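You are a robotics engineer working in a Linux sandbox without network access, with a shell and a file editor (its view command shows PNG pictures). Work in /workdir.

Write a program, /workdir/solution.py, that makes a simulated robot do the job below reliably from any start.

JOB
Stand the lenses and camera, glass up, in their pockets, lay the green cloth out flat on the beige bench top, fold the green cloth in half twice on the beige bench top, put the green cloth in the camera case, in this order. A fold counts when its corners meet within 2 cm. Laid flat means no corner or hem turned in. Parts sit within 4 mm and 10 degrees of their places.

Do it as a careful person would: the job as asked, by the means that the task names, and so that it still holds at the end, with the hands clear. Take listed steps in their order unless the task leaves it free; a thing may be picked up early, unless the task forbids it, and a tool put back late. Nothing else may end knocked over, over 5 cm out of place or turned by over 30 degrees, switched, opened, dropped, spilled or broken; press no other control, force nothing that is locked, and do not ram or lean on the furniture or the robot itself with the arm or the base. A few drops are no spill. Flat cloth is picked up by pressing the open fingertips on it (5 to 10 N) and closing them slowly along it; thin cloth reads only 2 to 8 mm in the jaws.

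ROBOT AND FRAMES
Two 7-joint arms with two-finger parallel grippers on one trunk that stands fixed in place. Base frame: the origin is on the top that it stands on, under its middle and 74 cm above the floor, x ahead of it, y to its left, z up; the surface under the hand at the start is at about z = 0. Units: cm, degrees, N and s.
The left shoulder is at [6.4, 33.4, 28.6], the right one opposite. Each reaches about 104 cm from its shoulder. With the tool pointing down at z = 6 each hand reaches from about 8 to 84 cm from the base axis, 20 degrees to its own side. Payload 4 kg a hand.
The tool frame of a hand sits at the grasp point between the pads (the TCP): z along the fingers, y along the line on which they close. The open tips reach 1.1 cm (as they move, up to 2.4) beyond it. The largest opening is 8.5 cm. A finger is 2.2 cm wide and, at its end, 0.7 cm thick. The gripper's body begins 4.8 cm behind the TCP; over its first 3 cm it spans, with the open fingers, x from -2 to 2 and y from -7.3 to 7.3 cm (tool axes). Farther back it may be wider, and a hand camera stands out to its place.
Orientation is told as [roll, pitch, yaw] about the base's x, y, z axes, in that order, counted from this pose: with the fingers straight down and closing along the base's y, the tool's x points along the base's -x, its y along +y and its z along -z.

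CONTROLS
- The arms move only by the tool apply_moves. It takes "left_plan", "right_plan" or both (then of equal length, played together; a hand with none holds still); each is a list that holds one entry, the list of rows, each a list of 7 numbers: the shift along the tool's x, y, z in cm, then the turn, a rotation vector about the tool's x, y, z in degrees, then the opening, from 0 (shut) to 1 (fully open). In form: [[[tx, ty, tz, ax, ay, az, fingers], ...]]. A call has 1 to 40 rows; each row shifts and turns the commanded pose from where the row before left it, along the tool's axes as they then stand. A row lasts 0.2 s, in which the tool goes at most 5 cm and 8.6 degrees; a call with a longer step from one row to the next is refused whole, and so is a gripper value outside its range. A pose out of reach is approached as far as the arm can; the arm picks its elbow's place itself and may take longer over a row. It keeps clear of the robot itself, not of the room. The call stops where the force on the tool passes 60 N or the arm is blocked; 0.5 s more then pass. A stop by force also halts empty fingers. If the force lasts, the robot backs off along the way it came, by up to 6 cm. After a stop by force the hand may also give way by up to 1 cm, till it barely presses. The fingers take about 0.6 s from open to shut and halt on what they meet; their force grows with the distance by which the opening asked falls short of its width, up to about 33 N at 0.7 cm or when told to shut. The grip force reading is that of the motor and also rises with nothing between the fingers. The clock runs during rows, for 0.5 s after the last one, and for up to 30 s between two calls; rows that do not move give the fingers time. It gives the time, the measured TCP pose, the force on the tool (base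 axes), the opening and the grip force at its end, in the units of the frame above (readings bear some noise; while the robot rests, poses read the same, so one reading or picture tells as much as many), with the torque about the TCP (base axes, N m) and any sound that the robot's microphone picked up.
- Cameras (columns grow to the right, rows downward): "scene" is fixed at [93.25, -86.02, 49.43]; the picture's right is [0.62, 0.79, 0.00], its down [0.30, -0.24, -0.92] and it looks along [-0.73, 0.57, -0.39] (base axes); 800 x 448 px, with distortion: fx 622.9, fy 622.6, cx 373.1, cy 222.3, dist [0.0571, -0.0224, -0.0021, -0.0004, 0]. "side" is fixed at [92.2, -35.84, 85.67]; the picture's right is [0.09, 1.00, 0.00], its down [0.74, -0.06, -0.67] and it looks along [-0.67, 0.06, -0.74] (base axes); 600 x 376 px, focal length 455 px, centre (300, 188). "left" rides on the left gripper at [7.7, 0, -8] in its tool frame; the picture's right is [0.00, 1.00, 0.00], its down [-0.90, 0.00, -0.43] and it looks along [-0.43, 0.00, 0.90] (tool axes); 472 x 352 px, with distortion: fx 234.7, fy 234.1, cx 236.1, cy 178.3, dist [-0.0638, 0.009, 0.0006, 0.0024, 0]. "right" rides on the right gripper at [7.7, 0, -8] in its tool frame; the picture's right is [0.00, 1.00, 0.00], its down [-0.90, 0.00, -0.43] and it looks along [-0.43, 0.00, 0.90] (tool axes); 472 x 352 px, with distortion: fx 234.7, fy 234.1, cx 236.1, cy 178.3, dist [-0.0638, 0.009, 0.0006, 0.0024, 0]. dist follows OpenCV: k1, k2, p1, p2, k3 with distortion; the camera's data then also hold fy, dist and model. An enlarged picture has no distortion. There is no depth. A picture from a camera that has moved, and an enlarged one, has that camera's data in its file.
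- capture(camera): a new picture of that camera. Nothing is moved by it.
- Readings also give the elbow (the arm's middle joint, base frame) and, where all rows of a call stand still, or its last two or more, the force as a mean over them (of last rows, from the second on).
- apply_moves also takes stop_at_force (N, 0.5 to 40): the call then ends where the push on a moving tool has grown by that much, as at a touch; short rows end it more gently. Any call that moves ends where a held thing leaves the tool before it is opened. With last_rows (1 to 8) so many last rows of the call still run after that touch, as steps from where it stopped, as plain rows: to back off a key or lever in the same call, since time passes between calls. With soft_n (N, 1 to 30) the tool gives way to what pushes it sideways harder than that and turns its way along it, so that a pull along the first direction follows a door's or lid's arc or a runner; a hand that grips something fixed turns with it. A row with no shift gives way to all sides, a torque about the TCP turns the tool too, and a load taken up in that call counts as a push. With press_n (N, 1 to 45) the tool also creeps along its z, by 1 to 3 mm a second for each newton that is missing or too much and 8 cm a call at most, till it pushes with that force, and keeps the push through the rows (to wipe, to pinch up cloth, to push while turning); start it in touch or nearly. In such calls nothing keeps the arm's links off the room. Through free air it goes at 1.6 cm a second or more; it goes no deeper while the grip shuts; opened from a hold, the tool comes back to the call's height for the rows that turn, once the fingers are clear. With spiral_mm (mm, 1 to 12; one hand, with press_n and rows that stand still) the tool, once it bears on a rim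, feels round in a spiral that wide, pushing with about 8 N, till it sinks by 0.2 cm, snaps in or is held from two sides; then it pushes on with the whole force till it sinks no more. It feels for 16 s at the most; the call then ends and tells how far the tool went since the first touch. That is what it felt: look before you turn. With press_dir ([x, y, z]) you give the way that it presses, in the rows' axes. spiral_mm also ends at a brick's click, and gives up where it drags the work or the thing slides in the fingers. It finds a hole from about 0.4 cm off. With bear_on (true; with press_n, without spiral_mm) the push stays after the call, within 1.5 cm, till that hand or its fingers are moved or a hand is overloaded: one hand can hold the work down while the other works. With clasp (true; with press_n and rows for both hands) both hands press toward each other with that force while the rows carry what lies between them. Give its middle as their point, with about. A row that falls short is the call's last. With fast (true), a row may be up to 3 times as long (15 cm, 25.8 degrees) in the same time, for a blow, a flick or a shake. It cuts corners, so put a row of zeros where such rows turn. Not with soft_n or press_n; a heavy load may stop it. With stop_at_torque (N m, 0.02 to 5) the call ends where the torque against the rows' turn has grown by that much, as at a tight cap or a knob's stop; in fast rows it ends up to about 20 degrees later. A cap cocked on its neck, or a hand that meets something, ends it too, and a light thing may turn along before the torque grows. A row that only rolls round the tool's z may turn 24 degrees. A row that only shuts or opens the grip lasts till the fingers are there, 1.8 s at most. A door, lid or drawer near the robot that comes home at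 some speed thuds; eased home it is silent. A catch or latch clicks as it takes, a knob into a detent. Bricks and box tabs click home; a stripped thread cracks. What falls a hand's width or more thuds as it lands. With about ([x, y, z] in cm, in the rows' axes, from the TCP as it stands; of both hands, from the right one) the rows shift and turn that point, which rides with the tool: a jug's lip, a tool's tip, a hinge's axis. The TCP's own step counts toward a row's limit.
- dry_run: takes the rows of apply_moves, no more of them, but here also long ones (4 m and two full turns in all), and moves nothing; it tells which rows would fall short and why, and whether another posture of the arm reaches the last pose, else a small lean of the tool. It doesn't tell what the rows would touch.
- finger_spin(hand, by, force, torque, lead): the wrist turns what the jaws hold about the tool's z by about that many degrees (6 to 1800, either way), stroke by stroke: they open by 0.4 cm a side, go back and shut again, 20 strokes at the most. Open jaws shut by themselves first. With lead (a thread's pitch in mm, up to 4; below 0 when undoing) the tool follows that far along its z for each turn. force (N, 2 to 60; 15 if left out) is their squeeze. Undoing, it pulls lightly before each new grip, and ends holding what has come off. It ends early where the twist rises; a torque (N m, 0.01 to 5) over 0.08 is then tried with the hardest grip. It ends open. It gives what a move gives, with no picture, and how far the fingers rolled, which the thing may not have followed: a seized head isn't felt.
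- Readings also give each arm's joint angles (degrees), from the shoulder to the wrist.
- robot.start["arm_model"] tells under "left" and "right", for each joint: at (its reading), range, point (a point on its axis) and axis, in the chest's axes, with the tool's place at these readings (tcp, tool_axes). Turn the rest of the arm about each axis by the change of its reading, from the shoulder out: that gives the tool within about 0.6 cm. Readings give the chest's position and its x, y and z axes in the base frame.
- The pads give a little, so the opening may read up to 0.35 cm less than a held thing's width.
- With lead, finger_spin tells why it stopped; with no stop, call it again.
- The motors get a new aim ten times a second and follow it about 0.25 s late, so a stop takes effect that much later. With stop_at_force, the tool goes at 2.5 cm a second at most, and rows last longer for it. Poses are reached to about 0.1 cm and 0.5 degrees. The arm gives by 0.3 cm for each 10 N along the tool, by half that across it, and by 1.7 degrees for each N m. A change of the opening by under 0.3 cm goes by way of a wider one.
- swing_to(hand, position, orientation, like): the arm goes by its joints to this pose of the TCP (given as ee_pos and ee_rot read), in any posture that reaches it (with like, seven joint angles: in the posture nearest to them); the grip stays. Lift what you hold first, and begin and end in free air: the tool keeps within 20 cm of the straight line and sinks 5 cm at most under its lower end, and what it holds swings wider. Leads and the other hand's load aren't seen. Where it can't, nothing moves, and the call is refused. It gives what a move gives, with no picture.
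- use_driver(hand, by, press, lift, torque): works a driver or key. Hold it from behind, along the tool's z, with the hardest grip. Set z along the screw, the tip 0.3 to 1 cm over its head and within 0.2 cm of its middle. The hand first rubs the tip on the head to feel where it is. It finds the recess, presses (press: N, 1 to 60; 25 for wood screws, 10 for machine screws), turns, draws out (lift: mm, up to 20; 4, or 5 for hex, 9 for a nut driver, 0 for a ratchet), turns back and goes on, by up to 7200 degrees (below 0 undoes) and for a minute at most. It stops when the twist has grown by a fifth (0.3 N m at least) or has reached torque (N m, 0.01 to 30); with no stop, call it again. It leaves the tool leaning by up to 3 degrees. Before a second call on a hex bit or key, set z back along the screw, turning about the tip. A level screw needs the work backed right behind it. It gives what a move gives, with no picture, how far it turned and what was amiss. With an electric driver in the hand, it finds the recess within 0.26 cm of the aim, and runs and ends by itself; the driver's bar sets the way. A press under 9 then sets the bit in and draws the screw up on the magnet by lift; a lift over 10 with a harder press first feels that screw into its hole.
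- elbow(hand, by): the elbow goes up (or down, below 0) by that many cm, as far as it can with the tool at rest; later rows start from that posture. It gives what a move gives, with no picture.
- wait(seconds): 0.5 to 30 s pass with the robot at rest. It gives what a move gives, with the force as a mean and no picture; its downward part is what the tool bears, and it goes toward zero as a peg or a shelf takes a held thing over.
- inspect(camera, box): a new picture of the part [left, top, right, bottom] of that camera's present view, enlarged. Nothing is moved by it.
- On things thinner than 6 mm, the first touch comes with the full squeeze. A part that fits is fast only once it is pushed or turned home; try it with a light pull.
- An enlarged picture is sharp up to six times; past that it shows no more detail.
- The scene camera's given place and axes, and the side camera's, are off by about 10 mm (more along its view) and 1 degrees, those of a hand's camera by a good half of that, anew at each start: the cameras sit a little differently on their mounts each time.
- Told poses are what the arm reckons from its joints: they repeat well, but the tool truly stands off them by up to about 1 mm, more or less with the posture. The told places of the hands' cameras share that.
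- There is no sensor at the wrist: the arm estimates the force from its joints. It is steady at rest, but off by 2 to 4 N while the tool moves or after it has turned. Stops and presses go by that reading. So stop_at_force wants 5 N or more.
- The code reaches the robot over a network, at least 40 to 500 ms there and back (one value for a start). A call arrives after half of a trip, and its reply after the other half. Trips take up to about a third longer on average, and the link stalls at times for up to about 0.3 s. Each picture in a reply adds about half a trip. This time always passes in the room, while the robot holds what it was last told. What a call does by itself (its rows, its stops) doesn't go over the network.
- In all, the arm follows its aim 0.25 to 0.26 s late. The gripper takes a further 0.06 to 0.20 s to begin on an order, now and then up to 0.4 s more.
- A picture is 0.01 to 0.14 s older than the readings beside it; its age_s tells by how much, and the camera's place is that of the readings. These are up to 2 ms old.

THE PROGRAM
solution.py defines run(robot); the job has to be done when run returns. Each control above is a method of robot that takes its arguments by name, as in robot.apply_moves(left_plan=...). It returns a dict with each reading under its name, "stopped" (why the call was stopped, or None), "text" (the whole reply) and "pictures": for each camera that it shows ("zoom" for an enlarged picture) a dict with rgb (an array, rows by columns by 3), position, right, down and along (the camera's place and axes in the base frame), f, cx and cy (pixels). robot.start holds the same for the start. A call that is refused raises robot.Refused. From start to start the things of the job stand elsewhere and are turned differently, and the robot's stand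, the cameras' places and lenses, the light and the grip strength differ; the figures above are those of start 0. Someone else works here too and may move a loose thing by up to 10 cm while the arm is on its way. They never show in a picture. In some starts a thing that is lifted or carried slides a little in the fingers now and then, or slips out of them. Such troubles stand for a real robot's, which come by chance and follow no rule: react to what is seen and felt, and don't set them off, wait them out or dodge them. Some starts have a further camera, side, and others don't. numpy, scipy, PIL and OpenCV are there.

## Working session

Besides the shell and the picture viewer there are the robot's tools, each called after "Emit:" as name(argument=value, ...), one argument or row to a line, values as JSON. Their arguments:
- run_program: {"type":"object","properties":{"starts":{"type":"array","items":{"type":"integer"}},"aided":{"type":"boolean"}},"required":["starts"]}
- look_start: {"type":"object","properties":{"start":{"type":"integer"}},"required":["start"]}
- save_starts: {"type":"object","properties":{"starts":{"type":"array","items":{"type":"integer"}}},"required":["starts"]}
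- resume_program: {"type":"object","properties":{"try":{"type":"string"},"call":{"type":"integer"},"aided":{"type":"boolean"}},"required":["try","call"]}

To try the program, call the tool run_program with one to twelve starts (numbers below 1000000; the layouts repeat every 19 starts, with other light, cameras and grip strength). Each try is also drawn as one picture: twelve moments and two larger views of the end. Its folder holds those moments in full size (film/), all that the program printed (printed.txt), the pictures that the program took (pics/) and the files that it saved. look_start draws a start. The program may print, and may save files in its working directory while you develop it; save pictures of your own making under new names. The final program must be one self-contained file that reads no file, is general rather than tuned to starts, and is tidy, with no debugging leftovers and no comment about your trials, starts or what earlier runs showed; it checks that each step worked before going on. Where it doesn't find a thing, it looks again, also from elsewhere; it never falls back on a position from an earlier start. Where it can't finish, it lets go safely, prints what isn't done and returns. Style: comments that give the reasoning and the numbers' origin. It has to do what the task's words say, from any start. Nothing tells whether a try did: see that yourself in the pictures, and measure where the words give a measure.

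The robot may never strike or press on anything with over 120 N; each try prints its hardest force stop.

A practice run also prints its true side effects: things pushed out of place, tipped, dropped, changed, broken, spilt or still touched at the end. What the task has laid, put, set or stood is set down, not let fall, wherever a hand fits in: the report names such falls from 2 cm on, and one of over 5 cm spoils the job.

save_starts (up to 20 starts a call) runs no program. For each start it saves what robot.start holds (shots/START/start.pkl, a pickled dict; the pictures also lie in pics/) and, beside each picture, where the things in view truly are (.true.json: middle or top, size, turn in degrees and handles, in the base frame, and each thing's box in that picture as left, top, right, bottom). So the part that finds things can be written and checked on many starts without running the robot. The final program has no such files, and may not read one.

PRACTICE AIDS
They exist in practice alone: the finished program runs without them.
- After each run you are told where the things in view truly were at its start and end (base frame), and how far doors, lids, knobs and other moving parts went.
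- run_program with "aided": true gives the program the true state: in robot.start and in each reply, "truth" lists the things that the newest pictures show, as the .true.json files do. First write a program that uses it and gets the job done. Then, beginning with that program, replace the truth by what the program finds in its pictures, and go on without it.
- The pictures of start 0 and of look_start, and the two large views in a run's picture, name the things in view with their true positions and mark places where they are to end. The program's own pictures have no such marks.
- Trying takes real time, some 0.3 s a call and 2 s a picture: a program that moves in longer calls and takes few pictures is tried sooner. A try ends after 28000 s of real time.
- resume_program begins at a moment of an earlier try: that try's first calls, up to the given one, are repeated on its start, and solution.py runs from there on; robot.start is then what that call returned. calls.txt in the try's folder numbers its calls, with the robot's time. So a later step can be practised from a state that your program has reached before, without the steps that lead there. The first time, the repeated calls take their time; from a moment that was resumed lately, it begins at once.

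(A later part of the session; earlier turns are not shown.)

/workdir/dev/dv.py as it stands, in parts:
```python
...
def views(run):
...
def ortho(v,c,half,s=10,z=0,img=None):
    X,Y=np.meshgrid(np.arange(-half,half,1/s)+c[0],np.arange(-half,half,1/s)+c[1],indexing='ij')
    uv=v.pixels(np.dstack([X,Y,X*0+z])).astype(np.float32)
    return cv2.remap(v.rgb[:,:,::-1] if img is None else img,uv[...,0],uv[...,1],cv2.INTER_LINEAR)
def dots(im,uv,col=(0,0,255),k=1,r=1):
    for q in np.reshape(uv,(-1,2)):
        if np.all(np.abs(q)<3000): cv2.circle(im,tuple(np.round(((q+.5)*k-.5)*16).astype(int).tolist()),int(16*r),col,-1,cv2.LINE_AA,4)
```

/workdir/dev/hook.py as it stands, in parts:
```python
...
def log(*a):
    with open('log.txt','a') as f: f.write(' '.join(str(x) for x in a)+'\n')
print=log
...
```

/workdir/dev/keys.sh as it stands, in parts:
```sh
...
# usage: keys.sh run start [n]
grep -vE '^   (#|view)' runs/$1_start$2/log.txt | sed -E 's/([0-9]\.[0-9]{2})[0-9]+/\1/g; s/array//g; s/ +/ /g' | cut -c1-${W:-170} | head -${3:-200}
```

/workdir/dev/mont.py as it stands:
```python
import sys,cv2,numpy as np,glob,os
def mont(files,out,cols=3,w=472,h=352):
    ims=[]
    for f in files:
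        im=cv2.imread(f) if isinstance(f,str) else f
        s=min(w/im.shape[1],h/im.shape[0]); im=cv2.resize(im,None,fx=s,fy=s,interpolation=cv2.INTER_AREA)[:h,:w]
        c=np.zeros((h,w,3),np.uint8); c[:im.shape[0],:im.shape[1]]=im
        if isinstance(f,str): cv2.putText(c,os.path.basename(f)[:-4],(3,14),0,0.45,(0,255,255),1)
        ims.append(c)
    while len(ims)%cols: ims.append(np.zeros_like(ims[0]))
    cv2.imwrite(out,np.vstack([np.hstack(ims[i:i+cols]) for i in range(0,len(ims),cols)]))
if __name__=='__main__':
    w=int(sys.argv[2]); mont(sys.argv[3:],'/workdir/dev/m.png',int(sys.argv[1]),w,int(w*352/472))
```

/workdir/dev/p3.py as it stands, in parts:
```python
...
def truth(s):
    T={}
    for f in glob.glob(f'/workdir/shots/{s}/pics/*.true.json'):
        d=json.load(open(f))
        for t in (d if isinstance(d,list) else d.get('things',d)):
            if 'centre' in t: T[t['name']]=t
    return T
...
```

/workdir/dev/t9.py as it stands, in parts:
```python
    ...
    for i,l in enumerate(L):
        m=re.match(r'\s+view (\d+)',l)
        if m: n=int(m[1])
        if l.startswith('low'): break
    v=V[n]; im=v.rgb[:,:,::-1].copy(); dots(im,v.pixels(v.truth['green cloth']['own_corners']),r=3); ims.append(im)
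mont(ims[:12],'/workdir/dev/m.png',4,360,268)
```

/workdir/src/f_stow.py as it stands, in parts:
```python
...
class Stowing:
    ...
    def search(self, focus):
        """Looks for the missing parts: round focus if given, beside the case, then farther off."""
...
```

View /workdir/dev/m.png

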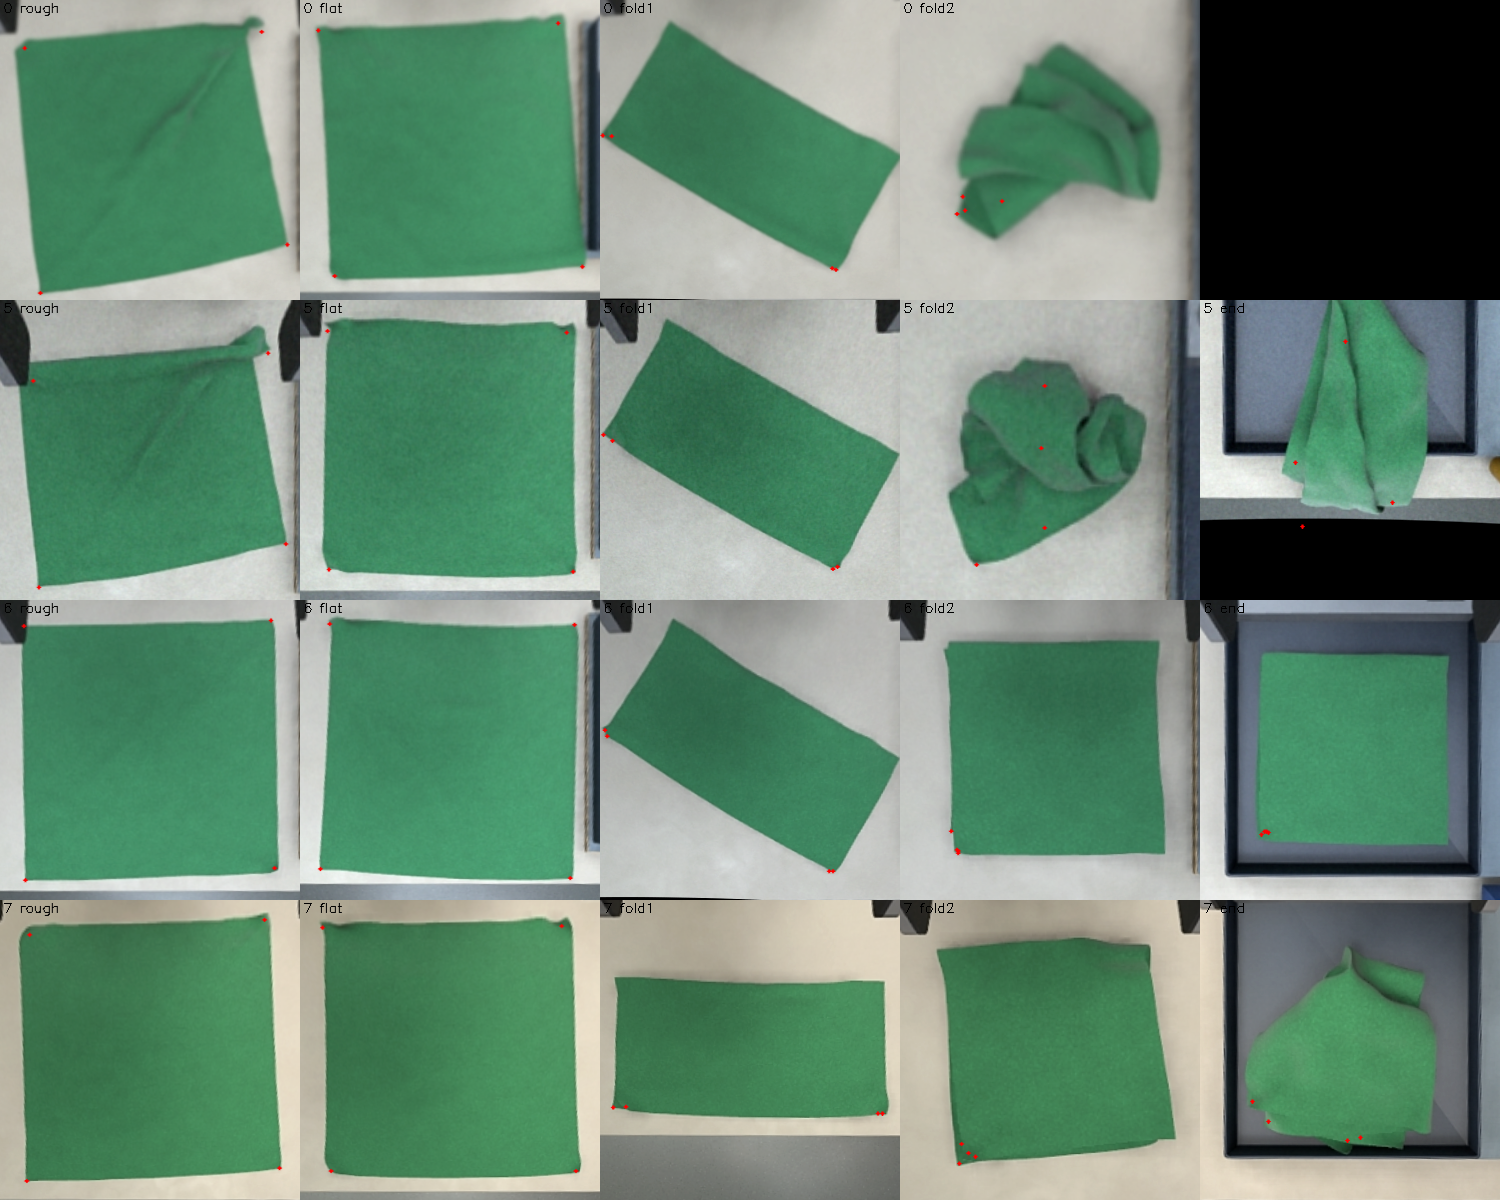

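```bash
cd /workdir && export OMP_NUM_THREADS=1
cat > dev/u1.py <<'E'
# montage of the views before a given log key, with true corners
from dv import *
import re
key=sys.argv[1]; half=float(sys.argv[2]); ims=[]
for s in map(int,sys.argv[4:]):
    V=views(f'{sys.argv[3]}_start{s}'); L=open(f'/workdir/runs/{sys.argv[3]}_start{s}/log.txt').read().split('\n')
    for l in L:
        m=re.match(r'\s+view (\d+)',l)
        if m: n=int(m[1])
        if l.startswith(key):
            v=V[n]; t=v.truth['green cloth']; c=t['centre']; sc=125/half; im=ortho(v,c,half,sc); im=np.clip(im*(200/np.percentile(im,90)),0,255).astype(np.uint8)
            for q in t['own_corners']: dots(im,[(q[1]-c[1]+half)*sc,(q[0]-c[0]+half)*sc],r=1.5)
            a=re.search(r'angle=np.float64\((\d+)',l)
            cv2.putText(im,f'{s} v{n} {a[1] if a else ""}',(3,12),0,0.45,(255,0,0),1); ims.append(im)
mont(ims,'/workdir/dev/m.png',6,250,250)
E
python3 dev/u1.py tail 24 011 0 1 2 3 4 5 6 7 8 9 10 11; for s in 0 1 2 3 4 5 6 7 8 9 10 11; do echo == $s; grep -B8 -E '^tail' runs/011_start$s/log.txt | grep -E 'CLOTH|^pinch' | cut -c1-120; done
```

```text
== 0
pinch right 0.2 [ 40.91 -64.42   0.97]
CLOTH [[47.7, -17.8, 6.7], [36.8, -22.4, 18.1], [45.9, -15.0, 43.7], [47.7, -22.6, 23.5]] 50.2 0.09 
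pinch right 0.2 [ 22.92 -32.89   1.69]
CLOTH [[51.9, -17.2, 50.2], [49.8, -15.5, 21.3], [40.2, -11.5, 10.3], [40.1, -14.8, 24.8]] 51.7 0.11 
== 1
pinch right 0.15 [ 33.62 -64.97   1.14]
CLOTH [[44.4, -25.1, 5.6], [37.7, -19.8, 15.6], [46.3, -17.7, 46.6], [39.7, -18.3, 24.5]] 50.1 0.1 
pinch right 0.15 [ 47.39 -36.98   1.13]
CLOTH [[44.8, -19.6, 36.5], [37.9, -19.0, 13.1], [47.8, -16.6, 11.5], [46.3, -15.8, 32.7]] 50.0 0.11 
== 2
pinch right 0.17 [ 33.06 -62.49   1.13]
CLOTH [[47.2, -26.4, 7.7], [40.0, -20.4, 14.8], [47.8, -13.4, 44.5], [38.3, -13.2, 28.1]] 50.1 0.11 
pinch right 0.21 [ 32.94 -35.84   1.44]
CLOTH [[44.7, -21.8, 12.5], [50.9, -12.5, 34.7], [47.7, -16.4, 35.7], [42.4, -23.2, 13.7]] 50.6 0.12 
== 3
pinch right 0.21 [ 33.96 -31.33   1.19]
CLOTH [[47.2, -14.4, 9.5], [37.1, -14.6, 17.7], [46.5, -8.5, 42.2], [47.8, -17.1, 26.9]] 50.2 0.09 
pinch right 0.21 [ 41.43 -36.43   1.28]
CLOTH [[44.7, -10.0, 48.5], [36.3, -10.7, 17.1], [48.5, -4.7, 6.3], [40.0, -10.8, 24.9]] 49.7 0.09 
== 4
pinch right 0.21 [ 34.68 -62.9    1.1 ]
CLOTH [[45.2, -22.5, 8.3], [37.0, -16.7, 17.3], [46.2, -15.4, 42.5], [48.6, -12.4, 27.9]] 50.2 0.11 
pinch right 0.16 [ 45.28 -46.7    1.06]
CLOTH [[43.5, -10.2, 24.7], [50.7, -17.2, 16.6], [49.2, -19.4, 49.3], [45.6, -17.9, 22.8]] 50.2 0.1 
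== 5
pinch right 0.15 [ 26.62 -68.54   1.11]
CLOTH [[39.8, -19.0, 4.7], [36.3, -13.7, 21.3], [48.7, -17.7, 49.9], [47.9, -17.5, 15.2]] 50.1 0.1 
== 6
pinch right 0.16 [ 39.04 -67.64   1.01]
CLOTH [[43.9, -27.7, 6.4], [36.7, -19.7, 16.0], [48.4, -16.3, 47.5], [44.5, -24.3, 24.1]] 49.8 0.1 
== 7
pinch right 0.2 [ 38.29 -32.78   1.24]
CLOTH [[41.3, -18.0, 7.2], [40.3, -9.9, 17.6], [46.0, -9.8, 43.2], [41.2, -8.1, 25.5]] 50.1 0.1 
== 8
pinch right 0.21 [ 34.99 -39.86   1.11]
CLOTH [[44.5, -19.9, 7.0], [37.7, -13.9, 17.2], [47.5, -9.4, 45.4], [46.7, -12.7, 23.0]] 50.0 0.1 
pinch right 0.24 [ 23.52 -27.51   1.51]
CLOTH [[49.8, -8.3, 53.5], [50.0, -15.0, 21.8], [42.7, -7.0, 16.2], [47.5, -8.9, 21.2]] 53.5 0.09 
== 9
pinch right 0.25 [ 35.97 -27.99   1.19]
CLOTH [[48.9, -12.4, 6.0], [41.9, -3.6, 15.8], [48.0, -10.1, 49.4], [42.2, -15.7, 24.6]] 49.8 0.08 
pinch right 0.25 [ 48.66 -31.28   0.97]
CLOTH [[46.7, -12.6, 43.9], [44.5, -13.0, 28.2], [41.5, -5.9, 8.9], [45.3, -5.6, 17.8]] 50.5 0.1 
== 10
pinch right 0.17 [ 36.04 -68.87   1.  ]
CLOTH [[44.0, -27.6, 7.5], [39.4, -20.6, 15.4], [48.4, -15.2, 46.4], [40.4, -18.4, 25.9]] 50.2 0.1 
pinch right 0.17 [ 32.91 -27.07   1.22]
CLOTH [[42.6, -15.0, 1.6], [39.3, -21.0, 16.2], [44.7, -16.8, 49.0], [43.1, -11.0, 18.2]] 50.0 0.08 
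== 11
pinch right 0.16 [ 35.1  -63.15   1.01]
CLOTH [[46.7, -26.8, 7.8], [39.9, -19.5, 14.5], [45.8, -12.0, 44.1], [39.3, -16.4, 27.6]] 50.1 0.11 
pinch right 0.23 [ 43.06 -35.93   1.19]
CLOTH [[42.8, -16.5, 27.8], [37.7, -15.3, 9.5], [48.0, -16.8, 16.5], [48.3, -17.3, 41.3]] 50.0 0.11 
```

View /workdir/dev/m.png

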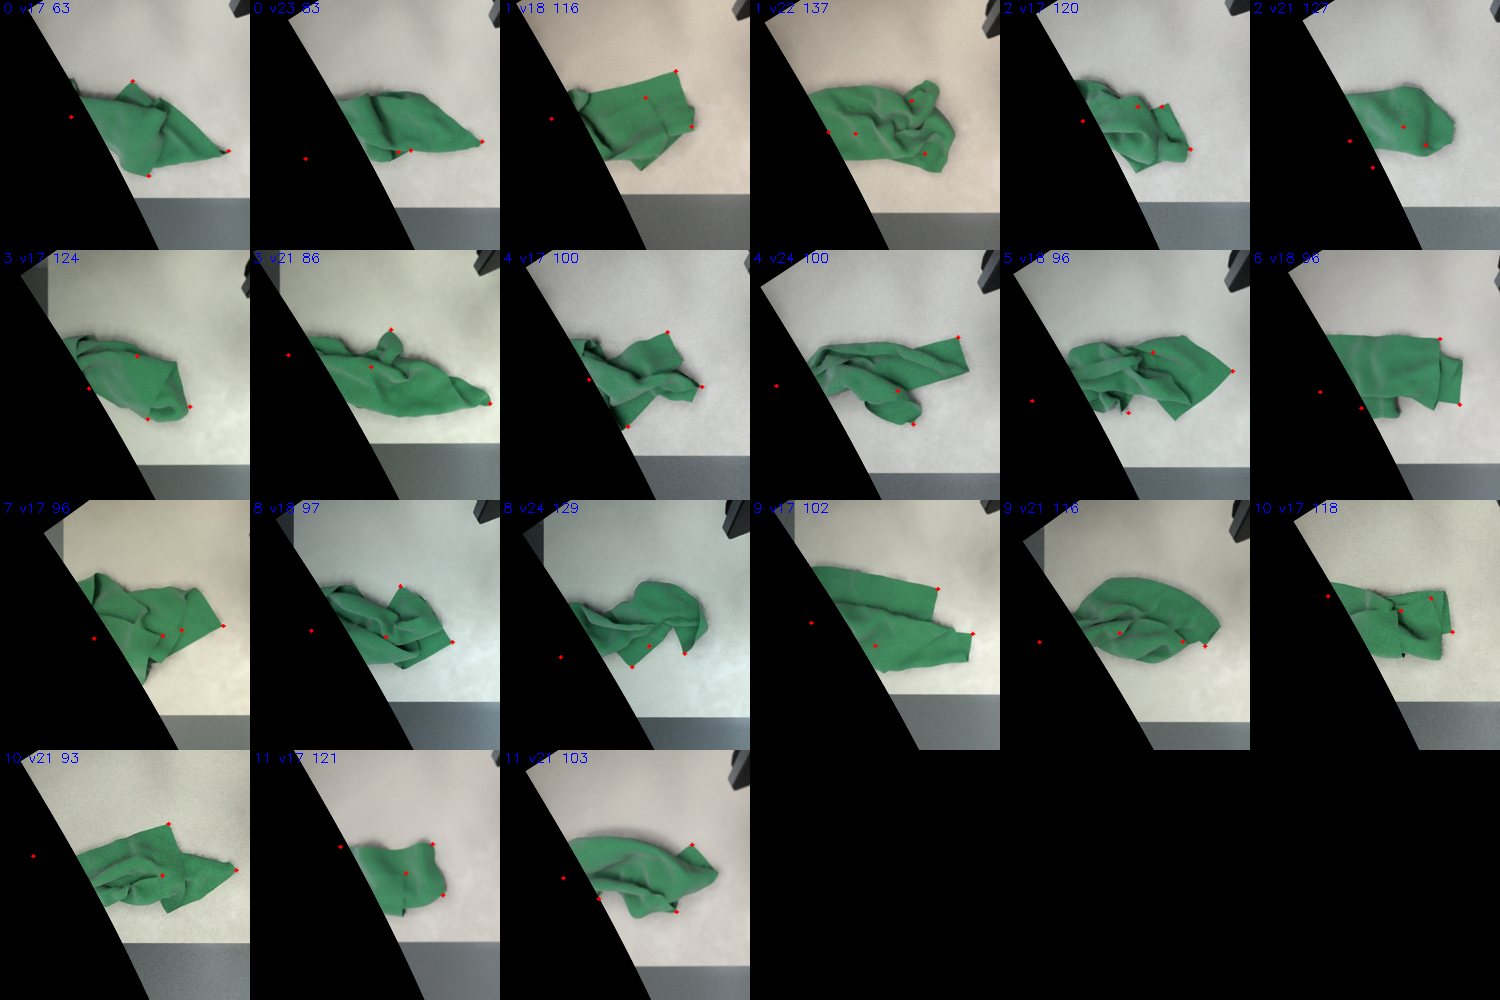

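```bash
cd /workdir && export OMP_NUM_THREADS=1; python3 dev/u1.py apex 27 011 0 3 4 5 6 7 8 10; cp dev/m.png dev/m2.png; sed -n '/^apex/,/^SURVEY/p' runs/011_start10/log.txt | cut -c1-190 | head -24; sed -n '/^tail/,/^apex/p' runs/011_start4/log.txt | cut -c1-190 | sed -n 10,16p
```

```text
apex Tip(place=array([ 46.31, -41.81,   0.  ]), inward=np.float64(193.70110197654765), angle=np.float64(105.60032484723551)) 28.00623550964525
take {'right': Pinch(spot=array([ 43.88, -42.4 ,   0.  ]), way=np.float64(193.70110197654765), opening=3.9, at_edge=True)} 1.269116293377137 [(array([-0.47,  1.94,  0.  ]), 103.7011019765476
   #78 189s/676 apply r [ 45.85 -41.94   7.25] F[ 1. -2.  1.] w3.92 g0 el[ 28. -41.  63.]  stops so far: 1
   view 24 right #79
shift_in [ 0.  -0.1 -0. ] 0.53 206.69
   #80 190s/683 apply r [ 45.81 -41.96   2.86] F[ 1. -1.  2.] w3.92 g0 el[ 31. -41.  61.]  stops so far: 1
   #81 192s/694 apply r [ 45.9  -41.97   2.34] F[-1.  0. 11.] w4.00 g1 el[ 32. -41.  61.]  stops so far: 1
   #82 194s/708 apply r [ 44.2  -42.44   2.57] F[ 3. -0.  9.] w0.17 g21 el[ 31. -41.  62.]  stops so far: 1
   #83 195s/714 apply r [ 43.96 -42.48   3.49] F[ 1. -2.  1.] w0.17 g21 el[ 30. -41.  62.]  stops so far: 1
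pinch right 0.17 [ 43.89 -42.51   1.09]
   #84 200s/747 apply l [ 61.13 -24.8   39.01] F[-2. -1.  3.] w0.20 g2 el[29. 13. 58.] r [ 62.07 -52.44  39.42] F[ 1. -2.  0.] w0.17 g21 el[ 31. -42.  61.]  stops so far: 1
   #85 204s/761 apply r [ 61.92 -58.69  39.48] F[1. 0. 1.] w0.17 g20 el[ 31. -45.  60.] stopped in row 14 (left hand): the held thing left the tool; the commanded pose is now the measured on
stretched 32.257746089066224
CLOTH [[57.0, -64.0, 7.5], [66.7, -76.8, -5.7], [65.2, -62.3, 4.1], [62.6, -56.3, 36.7]] 37.4 0.13 
   #87 210s/795 apply l [ 22.32 -25.18   4.04] F[ 0. -0.  3.] w0.09 g0 el[19.  5. 57.] r [ 22.48 -58.14   4.17] F[ 1. -0.  1.] w0.17 g21 el[ 16. -51.  65.]  stops so far: 1
   #88 212s/801 apply l [ 22.32 -25.23   4.09] F[-1. -1.  2.] w4.03 g0 el[19.  5. 57.] r [ 22.47 -58.14   4.16] F[1. 0. 1.] w4.03 g0 el[ 16. -51.  65.]  stops so far: 1
   #89 213s/806 apply l [ 19.71 -24.88  13.01] F[-1. -3.  1.] w4.03 g0 el[16. 11. 63.] r [ 20.02 -58.08  13.23] F[0. 0. 0.] w4.03 g0 el[ 10. -42.  69.]  stops so far: 1
   #90 218s/812 apply l [39.87  8.6  29.96] F[-2.  1.  3.] w8.53 g0 el[16. 27. 69.]  stops so far: 1
   #91 222s/819 apply r [ 39.03 -42.44  37.33] F[-1.  1.  1.] w8.53 g0 el[  5. -32.  71.]  stops so far: 1
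   view 25 right #92
   #93 224s/823 apply r [ 38.82 -58.2   36.97] F[-2.  2.  2.] w8.53 g0 el[  7. -37.  70.]  stops so far: 1
   view 26 right #94
CLOTH [[53.6, -58.0, 0.1], [58.4, -60.8, -10.9], [55.4, -58.0, 0.2], [22.1, -56.2, 0.7]] 2.3 0.39 
SURVEY rough area 473 [[19.9, -58.0], [17.7, -57.2], [58.9, -70.6], [57.9, -45.8]] gaps [1.66 3.82 0.58 2.21] sides [ 2.28 43.24 24.73 39.89] wav 2.03
pinch left 0.16 [ 43.22 -42.05   0.92]
   #50 126s/404 apply l [ 61.54 -24.81  36.93] F[-1.  1.  2.] w0.16 g29 el[27.  9. 56.] r [ 62.27 -51.68  37.37] F[1. 1. 1.] w0.21 g30 el[ 33. -41.  60.] 
   #51 130s/424 apply r [ 62.24 -58.5   37.4 ] F[ 0.  4. -0.] w0.21 g30 el[ 32. -44.  60.] stopped in row 16 (right hand): the force on the tool changed by as much as was asked; the commande
stretched 31.6223780860896
CLOTH [[66.0, -21.4, 25.3], [60.7, -45.6, 6.0], [63.4, -51.4, 35.6], [66.2, -41.6, 23.2]] 36.4 0.16 
   #53 136s/469 apply l [ 22.79 -25.15   4.11] F[-1. -2.  4.] w0.16 g30 el[11.  3. 57.] r [ 23.1  -57.63   4.13] F[-0.  1.  1.] w0.21 g30 el[ 18. -50.  65.] 
   #54 138s/485 apply r [ 23.13 -57.72   4.12] F[-0. -0.  1.] w4.00 g0 el[ 18. -50.  65.] 
```

View /workdir/dev/m2.png

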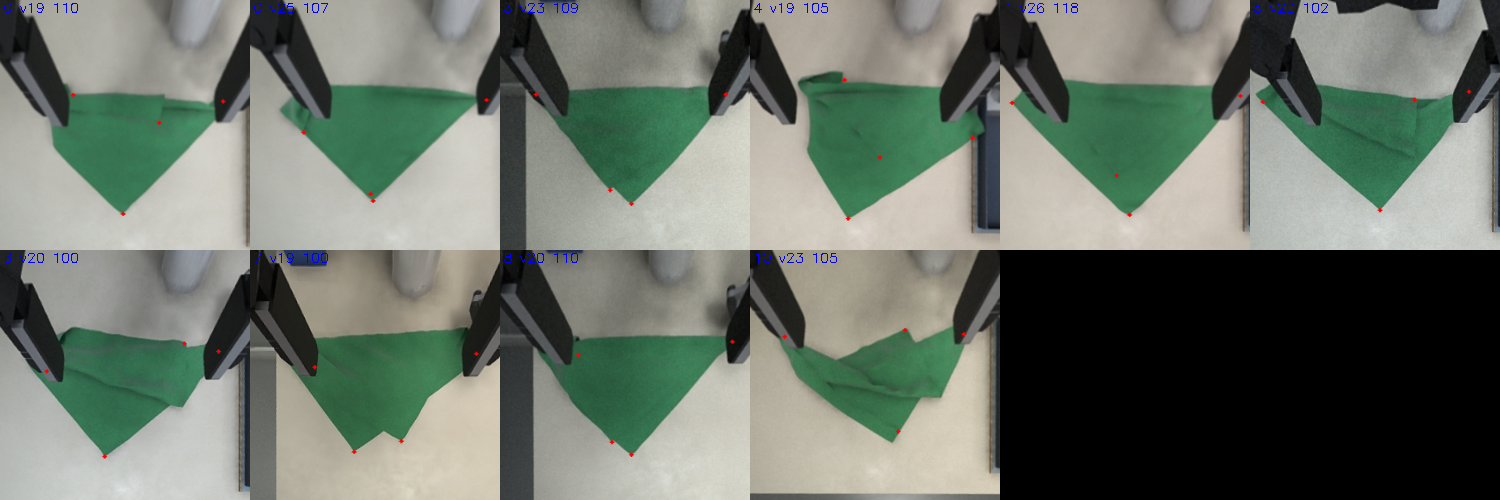

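```bash
cd /workdir && export OMP_NUM_THREADS=1; grep -E '#(6[4-9]|7[0-4]) ' runs/011_start10/log.txt | cut -c1-150; echo; for s in 0 1 2 3 4 5 6 7 8 9 10 11; do echo -n "$s: "; grep -B1 '^pinch' runs/011_start$s/log.txt | grep '#' | sed -E 's/.*apply ([lr]).* (w[0-9.]+) (g[0-9-]+).*/\1\2\3/' | tr '\n' ' '; echo; done; for s in 0 6; do sed -n '/^SURVEY fold1/,/^SURVEY fold2/p' runs/011_start$s/log.txt | sed -E 's/ el\[[^]]*\]//g; s/ +/ /g' | cut -c1-170 | sed -n 2,24p; done
```

```text
   #64 158s/532 apply l [ 43.69 -29.07   7.32] F[0. 2. 1.] w3.92 g0 el[28. -0. 42.]  stops so far: 1
   #66 159s/538 apply l [ 43.64 -29.42   3.02] F[0. 0. 0.] w3.92 g0 el[28. -1. 40.]  stops so far: 1
   #67 161s/545 apply l [ 43.63 -29.46   2.38] F[-1.  3.  8.] w4.00 g2 el[28. -1. 40.]  stops so far: 1
   #68 163s/556 apply l [ 44.08 -31.4    2.55] F[0. 1. 9.] w0.20 g3 el[27. -2. 36.]  stops so far: 1
   #69 164s/559 apply l [ 43.89 -31.36   3.2 ] F[-0.  0.  1.] w0.20 g3 el[27. -2. 36.]  stops so far: 1
   #70 169s/584 apply l [ 61.36 -25.11  36.92] F[-1. -1.  1.] w0.20 g2 el[29. 11. 56.] r [ 61.85 -62.13  37.45] F[-4.  4.  1.] w0.17 g21 el[ 31. -48. 
   #71 171s/595 apply r [ 61.93 -65.79  37.34] F[ 2. -0.  1.] w0.17 g21 el[ 30. -49.  59.]  stops so far: 1
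   #73 177s/634 apply l [ 22.87 -25.44   3.96] F[ 0. -2.  1.] w0.20 g3 el[18.  5. 57.] r [ 22.97 -65.03   4.18] F[ 0. -0.  2.] w0.17 g21 el[ 14. -55. 
   #74 179s/641 apply r [ 22.96 -65.08   4.17] F[ 0. -1.  1.] w4.09 g0 el[ 14. -55.  64.]  stops so far: 1

0: rw0.20g33 lw0.20g33 rw0.20g33 lw0.17g32 rw0.17g33 lw0.00g24 lw0.14g32 rw0.14g33 lw0.20g33 rw0.20g33 lw0.24g33 rw0.24g32 
1: rw0.15g35 rw0.15g34 
2: rw0.17g32 rw0.21g32 
3: rw0.21g27 rw0.00g22 rw0.21g26 lw0.15g26 
4: rw0.21g29 lw0.16g30 rw0.16g30 rw0.16g30 lw0.08g30 
5: rw0.15g41 lw0.21g5 rw0.21g8 lw0.00g33 lw0.15g41 rw0.00g41 rw0.21g40 lw0.21g41 rw0.21g41 lw0.25g41 rw0.15g41 rw0.00g33 rw0.00g32 rw0.15g40 
6: rw0.16g31 lw0.00g25 lw0.16g31 rw0.13g31 lw0.16g9 rw0.16g31 lw0.21g31 rw0.21g31 lw0.29g31 rw0.29g31 lw0.29g31 rw0.29g31 
7: rw0.20g27 lw0.14g26 rw0.17g28 lw0.00g18 lw0.17g27 rw0.17g28 lw0.20g28 rw0.20g28 rw0.24g27 rw0.27g28 
8: rw0.21g37 lw0.17g7 rw0.24g5 
9: rw0.25g28 rw0.25g29 
10: rw0.17g21 rw0.17g20 lw0.20g3 rw0.17g21 
11: rw0.16g36 rw0.23g6 
take {'left': Pinch(spot=array([ 31.01, -39.35, 0. ]), way=60.45724821683906, opening=4, at_edge=False), 'right': Pinch(spot=array([ 42.91, -46.09, 0. ]), way=60.45724821
 #155 380s/1165 apply r [ 42.76 -46.04 7.33] F[ 1. -1. 0.] w3.94 g0 
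 view 38 right #156
shift_in [ 0. -0.1 -0. ] 0.38 223.41
 #157 387s/1172 apply l [ 31.13 -39.48 7.69] F[-1. 0. 2.] w3.94 g0 
 view 39 left #158
shift_in [-0.1 0. -0. ] 0.77 234.39000000000001
 #159 389s/1176 apply l [ 30.93 -39.32 2.98] F[0. 0. 2.] w3.94 g0 
 #160 391s/1182 apply l [ 30.98 -39.48 2.63] F[-2. 2. 10.] w4.01 g1 
 #161 399s/1218 apply l [ 31.03 -39.47 2.77] F[-0. 0. 10.] w0.44 g4 
 #162 400s/1225 apply l [ 30.96 -39.36 3.18] F[-1. -1. 1.] w0.24 g33 
pinch left 0.24 [ 31.53 -39.69 0.87]
 #163 402s/1232 apply r [ 42.7 -46.07 3. ] F[-1. -1. -0.] w3.94 g0 
 #164 404s/1243 apply r [ 42.76 -46.09 2.48] F[ 0. -2. 7.] w4.01 g1 
 #165 408s/1268 apply r [ 42.75 -46.07 2.64] F[-0. -1. 7.] w0.24 g32 
 #166 409s/1274 apply r [ 42.71 -46.06 3.63] F[-0. -1. -0.] w0.24 g32 
pinch right 0.24 [ 42.57 -45.98 1.23]
 #167 418s/1343 apply l [ 45.99 -32.64 19.69] F[ 2. -3. -4.] w0.24 g33 r [ 54.21 -44.34 20.35] F[-3. 4. -1.] w0.24 g33 
 #168 422s/1377 apply l [ 61.38 -25.03 20.51] F[-1. -3. -2.] w0.24 g32 r [ 62.48 -38.85 21.02] F[1. 5. 2.] w0.24 g33 
CLOTH [[55.9, -37.7, 9.3], [58.4, -35.5, 10.0], [55.8, -36.9, 7.3], [56.5, -37.8, 8.7]] 22.6 0.08 
 #170 426s/1413 apply l [ 36.9 -25.36 4.05] F[ 1. -6. -1.] w0.24 g33 r [ 37.05 -39.09 4.32] F[ 2. 8. -0.] w0.24 g33 
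 #171 430s/1431 apply l [ 36.85 -25.59 4.15] F[ 2. 2. -2.] w4.05 g0 r [ 37.27 -39.03 4.37] F[ 2. -0. 1.] w4.05 g0 
 #172 432s/1444 apply l [ 34.51 -24.86 12.65] F[ 0. 2. -1.] w4.05 g0 r [ 34.41 -39.32 13.28] F[-1. 0. -2.] w4.05 g0 
take {'left': Pinch(spot=array([ 31.02, -38.91, 0. ]), way=58.87580621077161, opening=6, at_edge=False), 'right': Pinch(spot=array([ 42.64, -45.93, 0. ]), way=58.87580621
 #124 289s/983 apply r [ 42.7 -45.99 7.12] F[-1. 1. 1.] w6.03 g0 
 view 33 right #125
shift_in [ 0. 0. -0.] 0.53 247.64000000000001
 #126 294s/990 apply l [ 31.4 -38.98 6.82] F[-0. 3. -1.] w6.08 g0 
 view 34 left #127
shift_in [ 0. 0. -0.] 0.28 214.15
 #128 296s/994 apply l [ 31.28 -39.03 2.79] F[ 2. 3. -1.] w6.08 g0 
 #129 298s/1002 apply l [ 31.29 -39.27 2.14] F[0. 2. 5.] w6.03 g2 
 #130 308s/1044 apply l [ 31.26 -39.26 2.67] F[-1. 4. 8.] w0.29 g31 
 #131 309s/1049 apply l [ 31.21 -38.96 3.03] F[ 0. 3. -4.] w0.29 g31 
pinch left 0.29 [ 31.63 -39.22 0.68]
 #132 310s/1056 apply r [ 42.78 -45.98 2.9 ] F[-1. 1. 2.] w6.03 g0 
 #133 312s/1065 apply r [ 42.83 -46.02 2.27] F[-3. 2. 8.] w6.08 g2 
 #134 321s/1108 apply r [ 43. -46.17 2.79] F[-1. 1. 8.] w0.60 g4 
 #135 322s/1114 apply r [ 42.93 -46.15 3.64] F[-0. 2. 1.] w0.29 g31 
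pinch right 0.29 [ 42.1 -45.65 1.44]
 #136 326s/1140 apply l [ 61.99 -25.17 19.55] F[ 3. -2. -4.] w0.29 g31 r [ 62.5 -39.36 19.8 ] F[-2. 5. 1.] w0.29 g30 
CLOTH [[64.0, -41.1, 2.8], [63.8, -40.9, 2.5], [63.1, -40.9, 1.9], [62.0, -42.0, 3.9]] 20.2 0.05 
 #138 330s/1177 apply l [ 37.03 -25.62 4.26] F[ 1. 1. -2.] w0.29 g31 r [ 36.96 -39.48 3.99] F[-2. 2. 1.] w0.29 g31 
 #139 332s/1189 apply l [ 37.02 -25.59 4.22] F[ 0. 2. -2.] w4.00 g0 r [ 36.99 -39.52 3.98] F[-2. 2. 1.] w3.95 g0 
 #140 334s/1195 apply l [ 34.54 -25.66 13.19] F[ 2. 2. -3.] w4.00 g0 r [ 34.34 -39.51 12.98] F[-1. 2. 1.] w3.95 g0 
 #141 337s/1200 apply l [40.02 8.5 30.14] F[-0. 3. -5.] w8.53 g0 
```

```bash
cd /workdir && export OMP_NUM_THREADS=1; for s in 0 4 5 6 7; do echo -n "$s "; grep -B1 -E '^SURVEY rough' runs/011_start$s/log.txt | grep CLOTH | cut -c1-200; done; for d in runs/008*; do grep -oE 'w0\.[0-9]+ g[0-9]+' $d/log.txt | awk '{g=substr($2,2)+0; w=substr($1,2)+0; if(w>0.05&&g<14) lo++; else if (w>0.05) hi++} END{printf "%d/%d ",lo,hi}'; done; echo; grep -n "def pinch" -A16 dev/exp4.py | cut -c1-220
cat > dev/u2.py <<'E'
from dv import *
import re
ims=[]
for s in (0,5,6,7):
    L=open(f'/workdir/runs/011_start{s}/log.txt').read().split('\n')
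    k=[i for i,l in enumerate(L) if l.startswith('SURVEY flat')][-1]
    for l in L[k+1:k+5]:
        n=int(re.match(r'\s+view (\d+)',l)[1]); ims.append(cv2.imread(f'/workdir/runs/011_start{s}/v%03d.png'%n))
    ps=sorted(glob.glob(f'/workdir/runs/011_start{s}/pics/*scene.png')); print(len(ps),[os.path.basename(p) for p in ps[-3:]])
    im=cv2.imread(ps[-1 if s==0 else -2]); ims.append(im[100:,200:700])
mont(ims,'/workdir/dev/m.png',5,300,220)
E
python3 dev/u2.py
```

```text
0 CLOTH [[56.0, -57.1, 0.1], [21.6, -59.3, 0.6], [19.3, -26.0, 1.4], [49.2, -22.4, 0.1]] 2.1 0.92 
4 CLOTH [[32.6, -27.4, 0.7], [23.1, -59.7, 0.5], [49.7, -52.8, 0.2], [36.1, -21.1, 0.1]] 2.3 0.64 
5 CLOTH [[19.2, -24.7, 0.9], [46.0, -22.2, 0.2], [52.1, -56.9, 0.2], [23.1, -57.7, 0.1]] 2.3 0.83 
6 CLOTH [[19.5, -24.8, 0.1], [54.3, -24.3, 1.0], [56.0, -59.3, 0.1], [20.3, -59.5, 0.1]] 1.0 1.0 
7 CLOTH [[18.1, -19.2, 0.9], [53.0, -17.1, 0.4], [54.8, -52.6, 0.1], [20.2, -52.2, 0.8]] 1.7 0.99 
3/47 2/12 0/33 0/50 4/0 5/37 1/45 4/46 7/59 0/46 6/8 0/14 
21:def pinch_pose(rig,hand,edge,inward,bite,opening,offs,flips):
22-    best=None; other=hand_balls(*rig.pose(OTHER[hand]),rig.width(OTHER[hand]))
23-    for off in offs:
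24-        for flip in flips:
25-            for tilt in np.arange(-52,53,4):
26-                way=inward+off
27-                axes=turn(heading(way-90),2)@turn(heading(way),tilt)@tool_axes(way+flip)
28-                low=np.array([-np.clip(axes[2,0]*5,-0.7,0.7),0,tip_reach(opening)])
29-                p=edge+heading(way)*(bite-opening/2)-axes@low; p[2]=-axes[2,2]*tip_reach(opening)+1.1*abs(axes[2,0])
30-                s=strain(hand,p,axes); s2=strain(hand,p+6*UP,axes)
31-                c=300*max(max(s,s2)-0.97,0)+abs(off)/4+abs(tilt)/2+2*s+(50 if axes[2,0]<-0.42 else 0)+10*max(2.5-gap(other,hand_balls(p,axes,opening)),0)
32-                if best is None or c<best[0]: best=c,p,axes,way,off,tilt,s
33-    log('pinch',hand,edge,'inward %.0f off %d tilt %d strain %.2f'%(inward,*best[4:]))
34-    return best[1:4]
35:def pinch(rig,hand,edge,inward,bite,offs=(0,),flips=(90,-90),spare=1.3):
36-    opening=bite+spare
37-    p,axes,way=pinch_pose(rig,hand,edge,inward,bite,opening,offs,flips)
38-    rig.glide({hand:[(p+7*UP,axes,opening)]}); rig.raise_elbow(hand); rig.glide({hand:[(p+0.7*UP,axes)]},speed=12)
39-    down=(axes.T@-UP).tolist()
40-    rig.move({hand:[rig.pose(hand)]},rest=2,press_n=7,press_dir=down)
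41-    p,axes=rig.pose(hand)
42-    rig.move({hand:[(p+heading(way)*opening/2-(tip_reach(0)-tip_reach(opening))*axes[:,2],axes,0.0)]},speed=3.5,rest=1,press_n=7,press_dir=down)
43-    p,axes=rig.pose(hand)
44-    rig.move({hand:[(p+0.8*UP,axes)]},speed=10,rest=1)
45-    p,axes=rig.pose(hand)
46-    rig.look(hand,box_points(p+axes[:,2]*1.5,3)); cl()
47-    ok=rig.width(hand)>0.04
48-    log('PINCH bite',bite,'ok' if ok else 'MISS',rig.width(hand),'tip',tip_of(rig,hand))
49-    if not ok: rig.move({hand:[(p+7*UP,axes)]})
50-    return ok
51:def pinch2(rig,hand,edge,inward,bite,**k):
52-    for more in (0,1.0,2.0):
53-        if pinch(rig,hand,edge,inward,bite+more,**k): return bite+more
54-    raise Trouble('no pinch')
55-def see(rig,hand,middle,dist=38,square=False):
56-    rig.glide({hand:[(*viewpoint(hand,middle,dist,twist=square*wrap(180-easy_yaw(hand,middle))),8.5)]},rest=1)
57-    v=rig.look(hand); cl()
58-    return Outline(v,cloth_rim(v))
59-def release(rig,hands,w=3.5):
60-    rig.move({h:[(*rig.pose(h),w)] for h in hands},speed=10,rest=1)
61-    rig.move({h:[easy_pose(h,tip_of(rig,h)+9*UP,yaw_of(rig,h))] for h in hands},speed=15)
62-def carry(rig,ways,speed=15,**k):
63-    rig.glide({h:[easy_pose(h,np.array(t,float),y) for t,y in w] for h,w in ways.items()},speed=speed,**k)
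64-def fold(rig,ends,yaws,h_rel):
65-    ways={}
66-    for h in HANDS:
67-        a=tip_of(rig,h); b=at_height(ends[h],h_rel); L=length((b-a)[:2])/2; y0=yaw_of(rig,h)
9 ['155_scene.png', '181_scene.png', '205_scene.png']
8 ['151_scene.png', '175_scene.png', '202_scene.png']
8 ['147_scene.png', '170_scene.png', '192_scene.png']
8 ['145_scene.png', '161_scene.png', '178_scene.png']
```

View /workdir/dev/m.png

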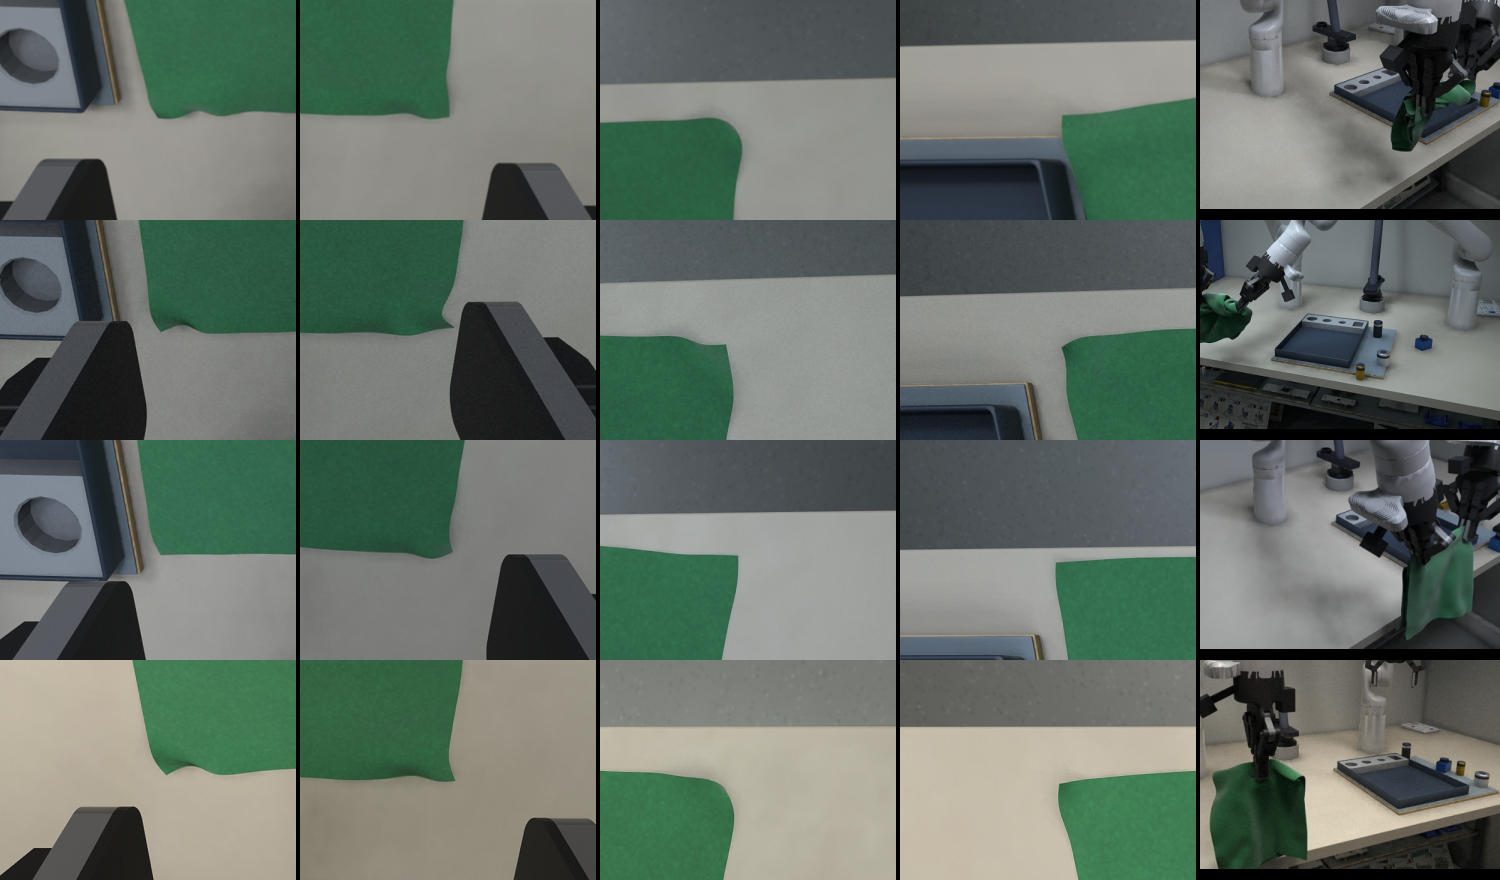

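```bash
cd /workdir && ls runs/011_start0/pics | tail -42 | tr '\n' ' '; ls runs/011_start0/film; sed -n '164,172p' runs/011_start0/calls.txt | cut -c1-150; sed -n '/^SURVEY fold1/,/^SURVEY fold2/p' runs/011_start5/log.txt | sed -E 's/ el\[[^]]*\]//g; s/ +/ /g' | cut -c1-170 | sed -n 9,24p; python3 - <<'E'
import cv2,numpy as np
a=cv2.imread('runs/011_start0/pics/205_scene.png')[150:430,430:720]; b=cv2.imread('runs/011_start5/pics/175_scene.png')[110:390,60:350]
im=np.hstack([cv2.resize(x,None,fx=2.2,fy=2.2,interpolation=cv2.INTER_CUBIC) for x in (a,b)]); cv2.imwrite('dev/m.png',np.clip(im*1.9,0,255).astype(np.uint8))
E
```

```text
119_right.json 119_right.png 127_scene.json 127_scene.png 135_right.json 135_right.png 137_right.json 137_right.png 140_left.json 140_left.png 155_scene.json 155_scene.png 162_right.json 162_right.png 163_zoom.json 163_zoom.png 164_zoom.json 164_zoom.png 165_zoom.json 165_zoom.png 166_zoom.json 166_zoom.png 168_right.json 168_right.png 170_left.json 170_left.png 181_scene.json 181_scene.png 187_right.json 187_right.png 190_right.json 190_right.png 192_left.json 192_left.png 205_scene.json 205_scene.png 211_right.json 211_right.png 214_right.json 214_right.png 216_right.json 216_right.png 00_0s.png
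01_29s.png
02_56s.png
03_89s.png
04_111s.png
05_137s.png
06_172s.png
07_211s.png
08_250s.png
09_325s.png
10_400s.png
11_454s.png
164 404.2 s apply_moves
165 408.4 s apply_moves
166 409.4 s apply_moves
167 418.3 s apply_moves
168 422.2 s apply_moves
169 422.5 s capture
170 426.5 s apply_moves
171 430.1 s apply_moves
172 432.1 s apply_moves
 #133 295s/943 apply l [ 31.1 -39.97 3.15] F[ 0. -1. 1.] w4.05 g0 
 #134 297s/951 apply l [ 31.12 -40.08 2.57] F[0. 3. 8.] w4.05 g1 
 #135 305s/983 apply l [ 31.16 -40.12 2.72] F[2. 1. 8.] w0.36 g4 
 #136 306s/989 apply l [ 31.1 -39.9 3.27] F[1. 2. 1.] w0.25 g41 
pinch left 0.25 [ 31.69 -40.22 0.96]
 #137 308s/995 apply r [ 43.9 -47. 2.88] F[-1. 0. -0.] w4.20 g0 
 #138 310s/1003 apply r [ 43.98 -47.06 2.3 ] F[-3. 1. 8.] w4.24 g1 
 #139 312s/1014 apply r [ 42.28 -46.1 2.56] F[ 1. -1. 7.] w0.15 g41 
 #140 313s/1018 apply r [ 42.06 -46.07 3.49] F[ 0. -1. -3.] w0.15 g41 
pinch right 0.15 [ 42. -46.04 1.09]
 #141 321s/1067 apply l [ 46. -32.92 19.98] F[ 2. -5. -4.] w0.25 g40 r [ 53.72 -43.94 20.81] F[-3. 2. -1.] w0.15 g41 
 #142 325s/1092 apply l [ 61.43 -24.71 20.67] F[-1. -4. -3.] w0.25 g40 r [ 62.31 -38.19 21.34] F[-1. 1. -1.] w0.15 g41 
CLOTH [[61.8, -38.9, 7.2], [57.7, -31.4, 8.0], [52.9, -30.8, 13.3], [58.0, -32.7, 13.3]] 22.8 0.11 
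 #144 329s/1117 apply l [ 36.78 -24.94 3.95] F[ 1. -4. -2.] w0.25 g41 r [ 36.99 -38.11 4.21] F[ 1. 0. -1.] w0.15 g41 
 #145 331s/1125 apply l [ 36.8 -24.87 3.89] F[ 0. -2. -3.] w4.01 g0 r [ 37.02 -38.12 4.22] F[-0. -1. -0.] w4.05 g0 
 #146 333s/1132 apply l [ 34.22 -24.73 12.81] F[ 0. -3. -3.] w4.01 g0 r [ 34.5 -38.08 13.3 ] F[-1. -1. -2.] w4.05 g0 
```

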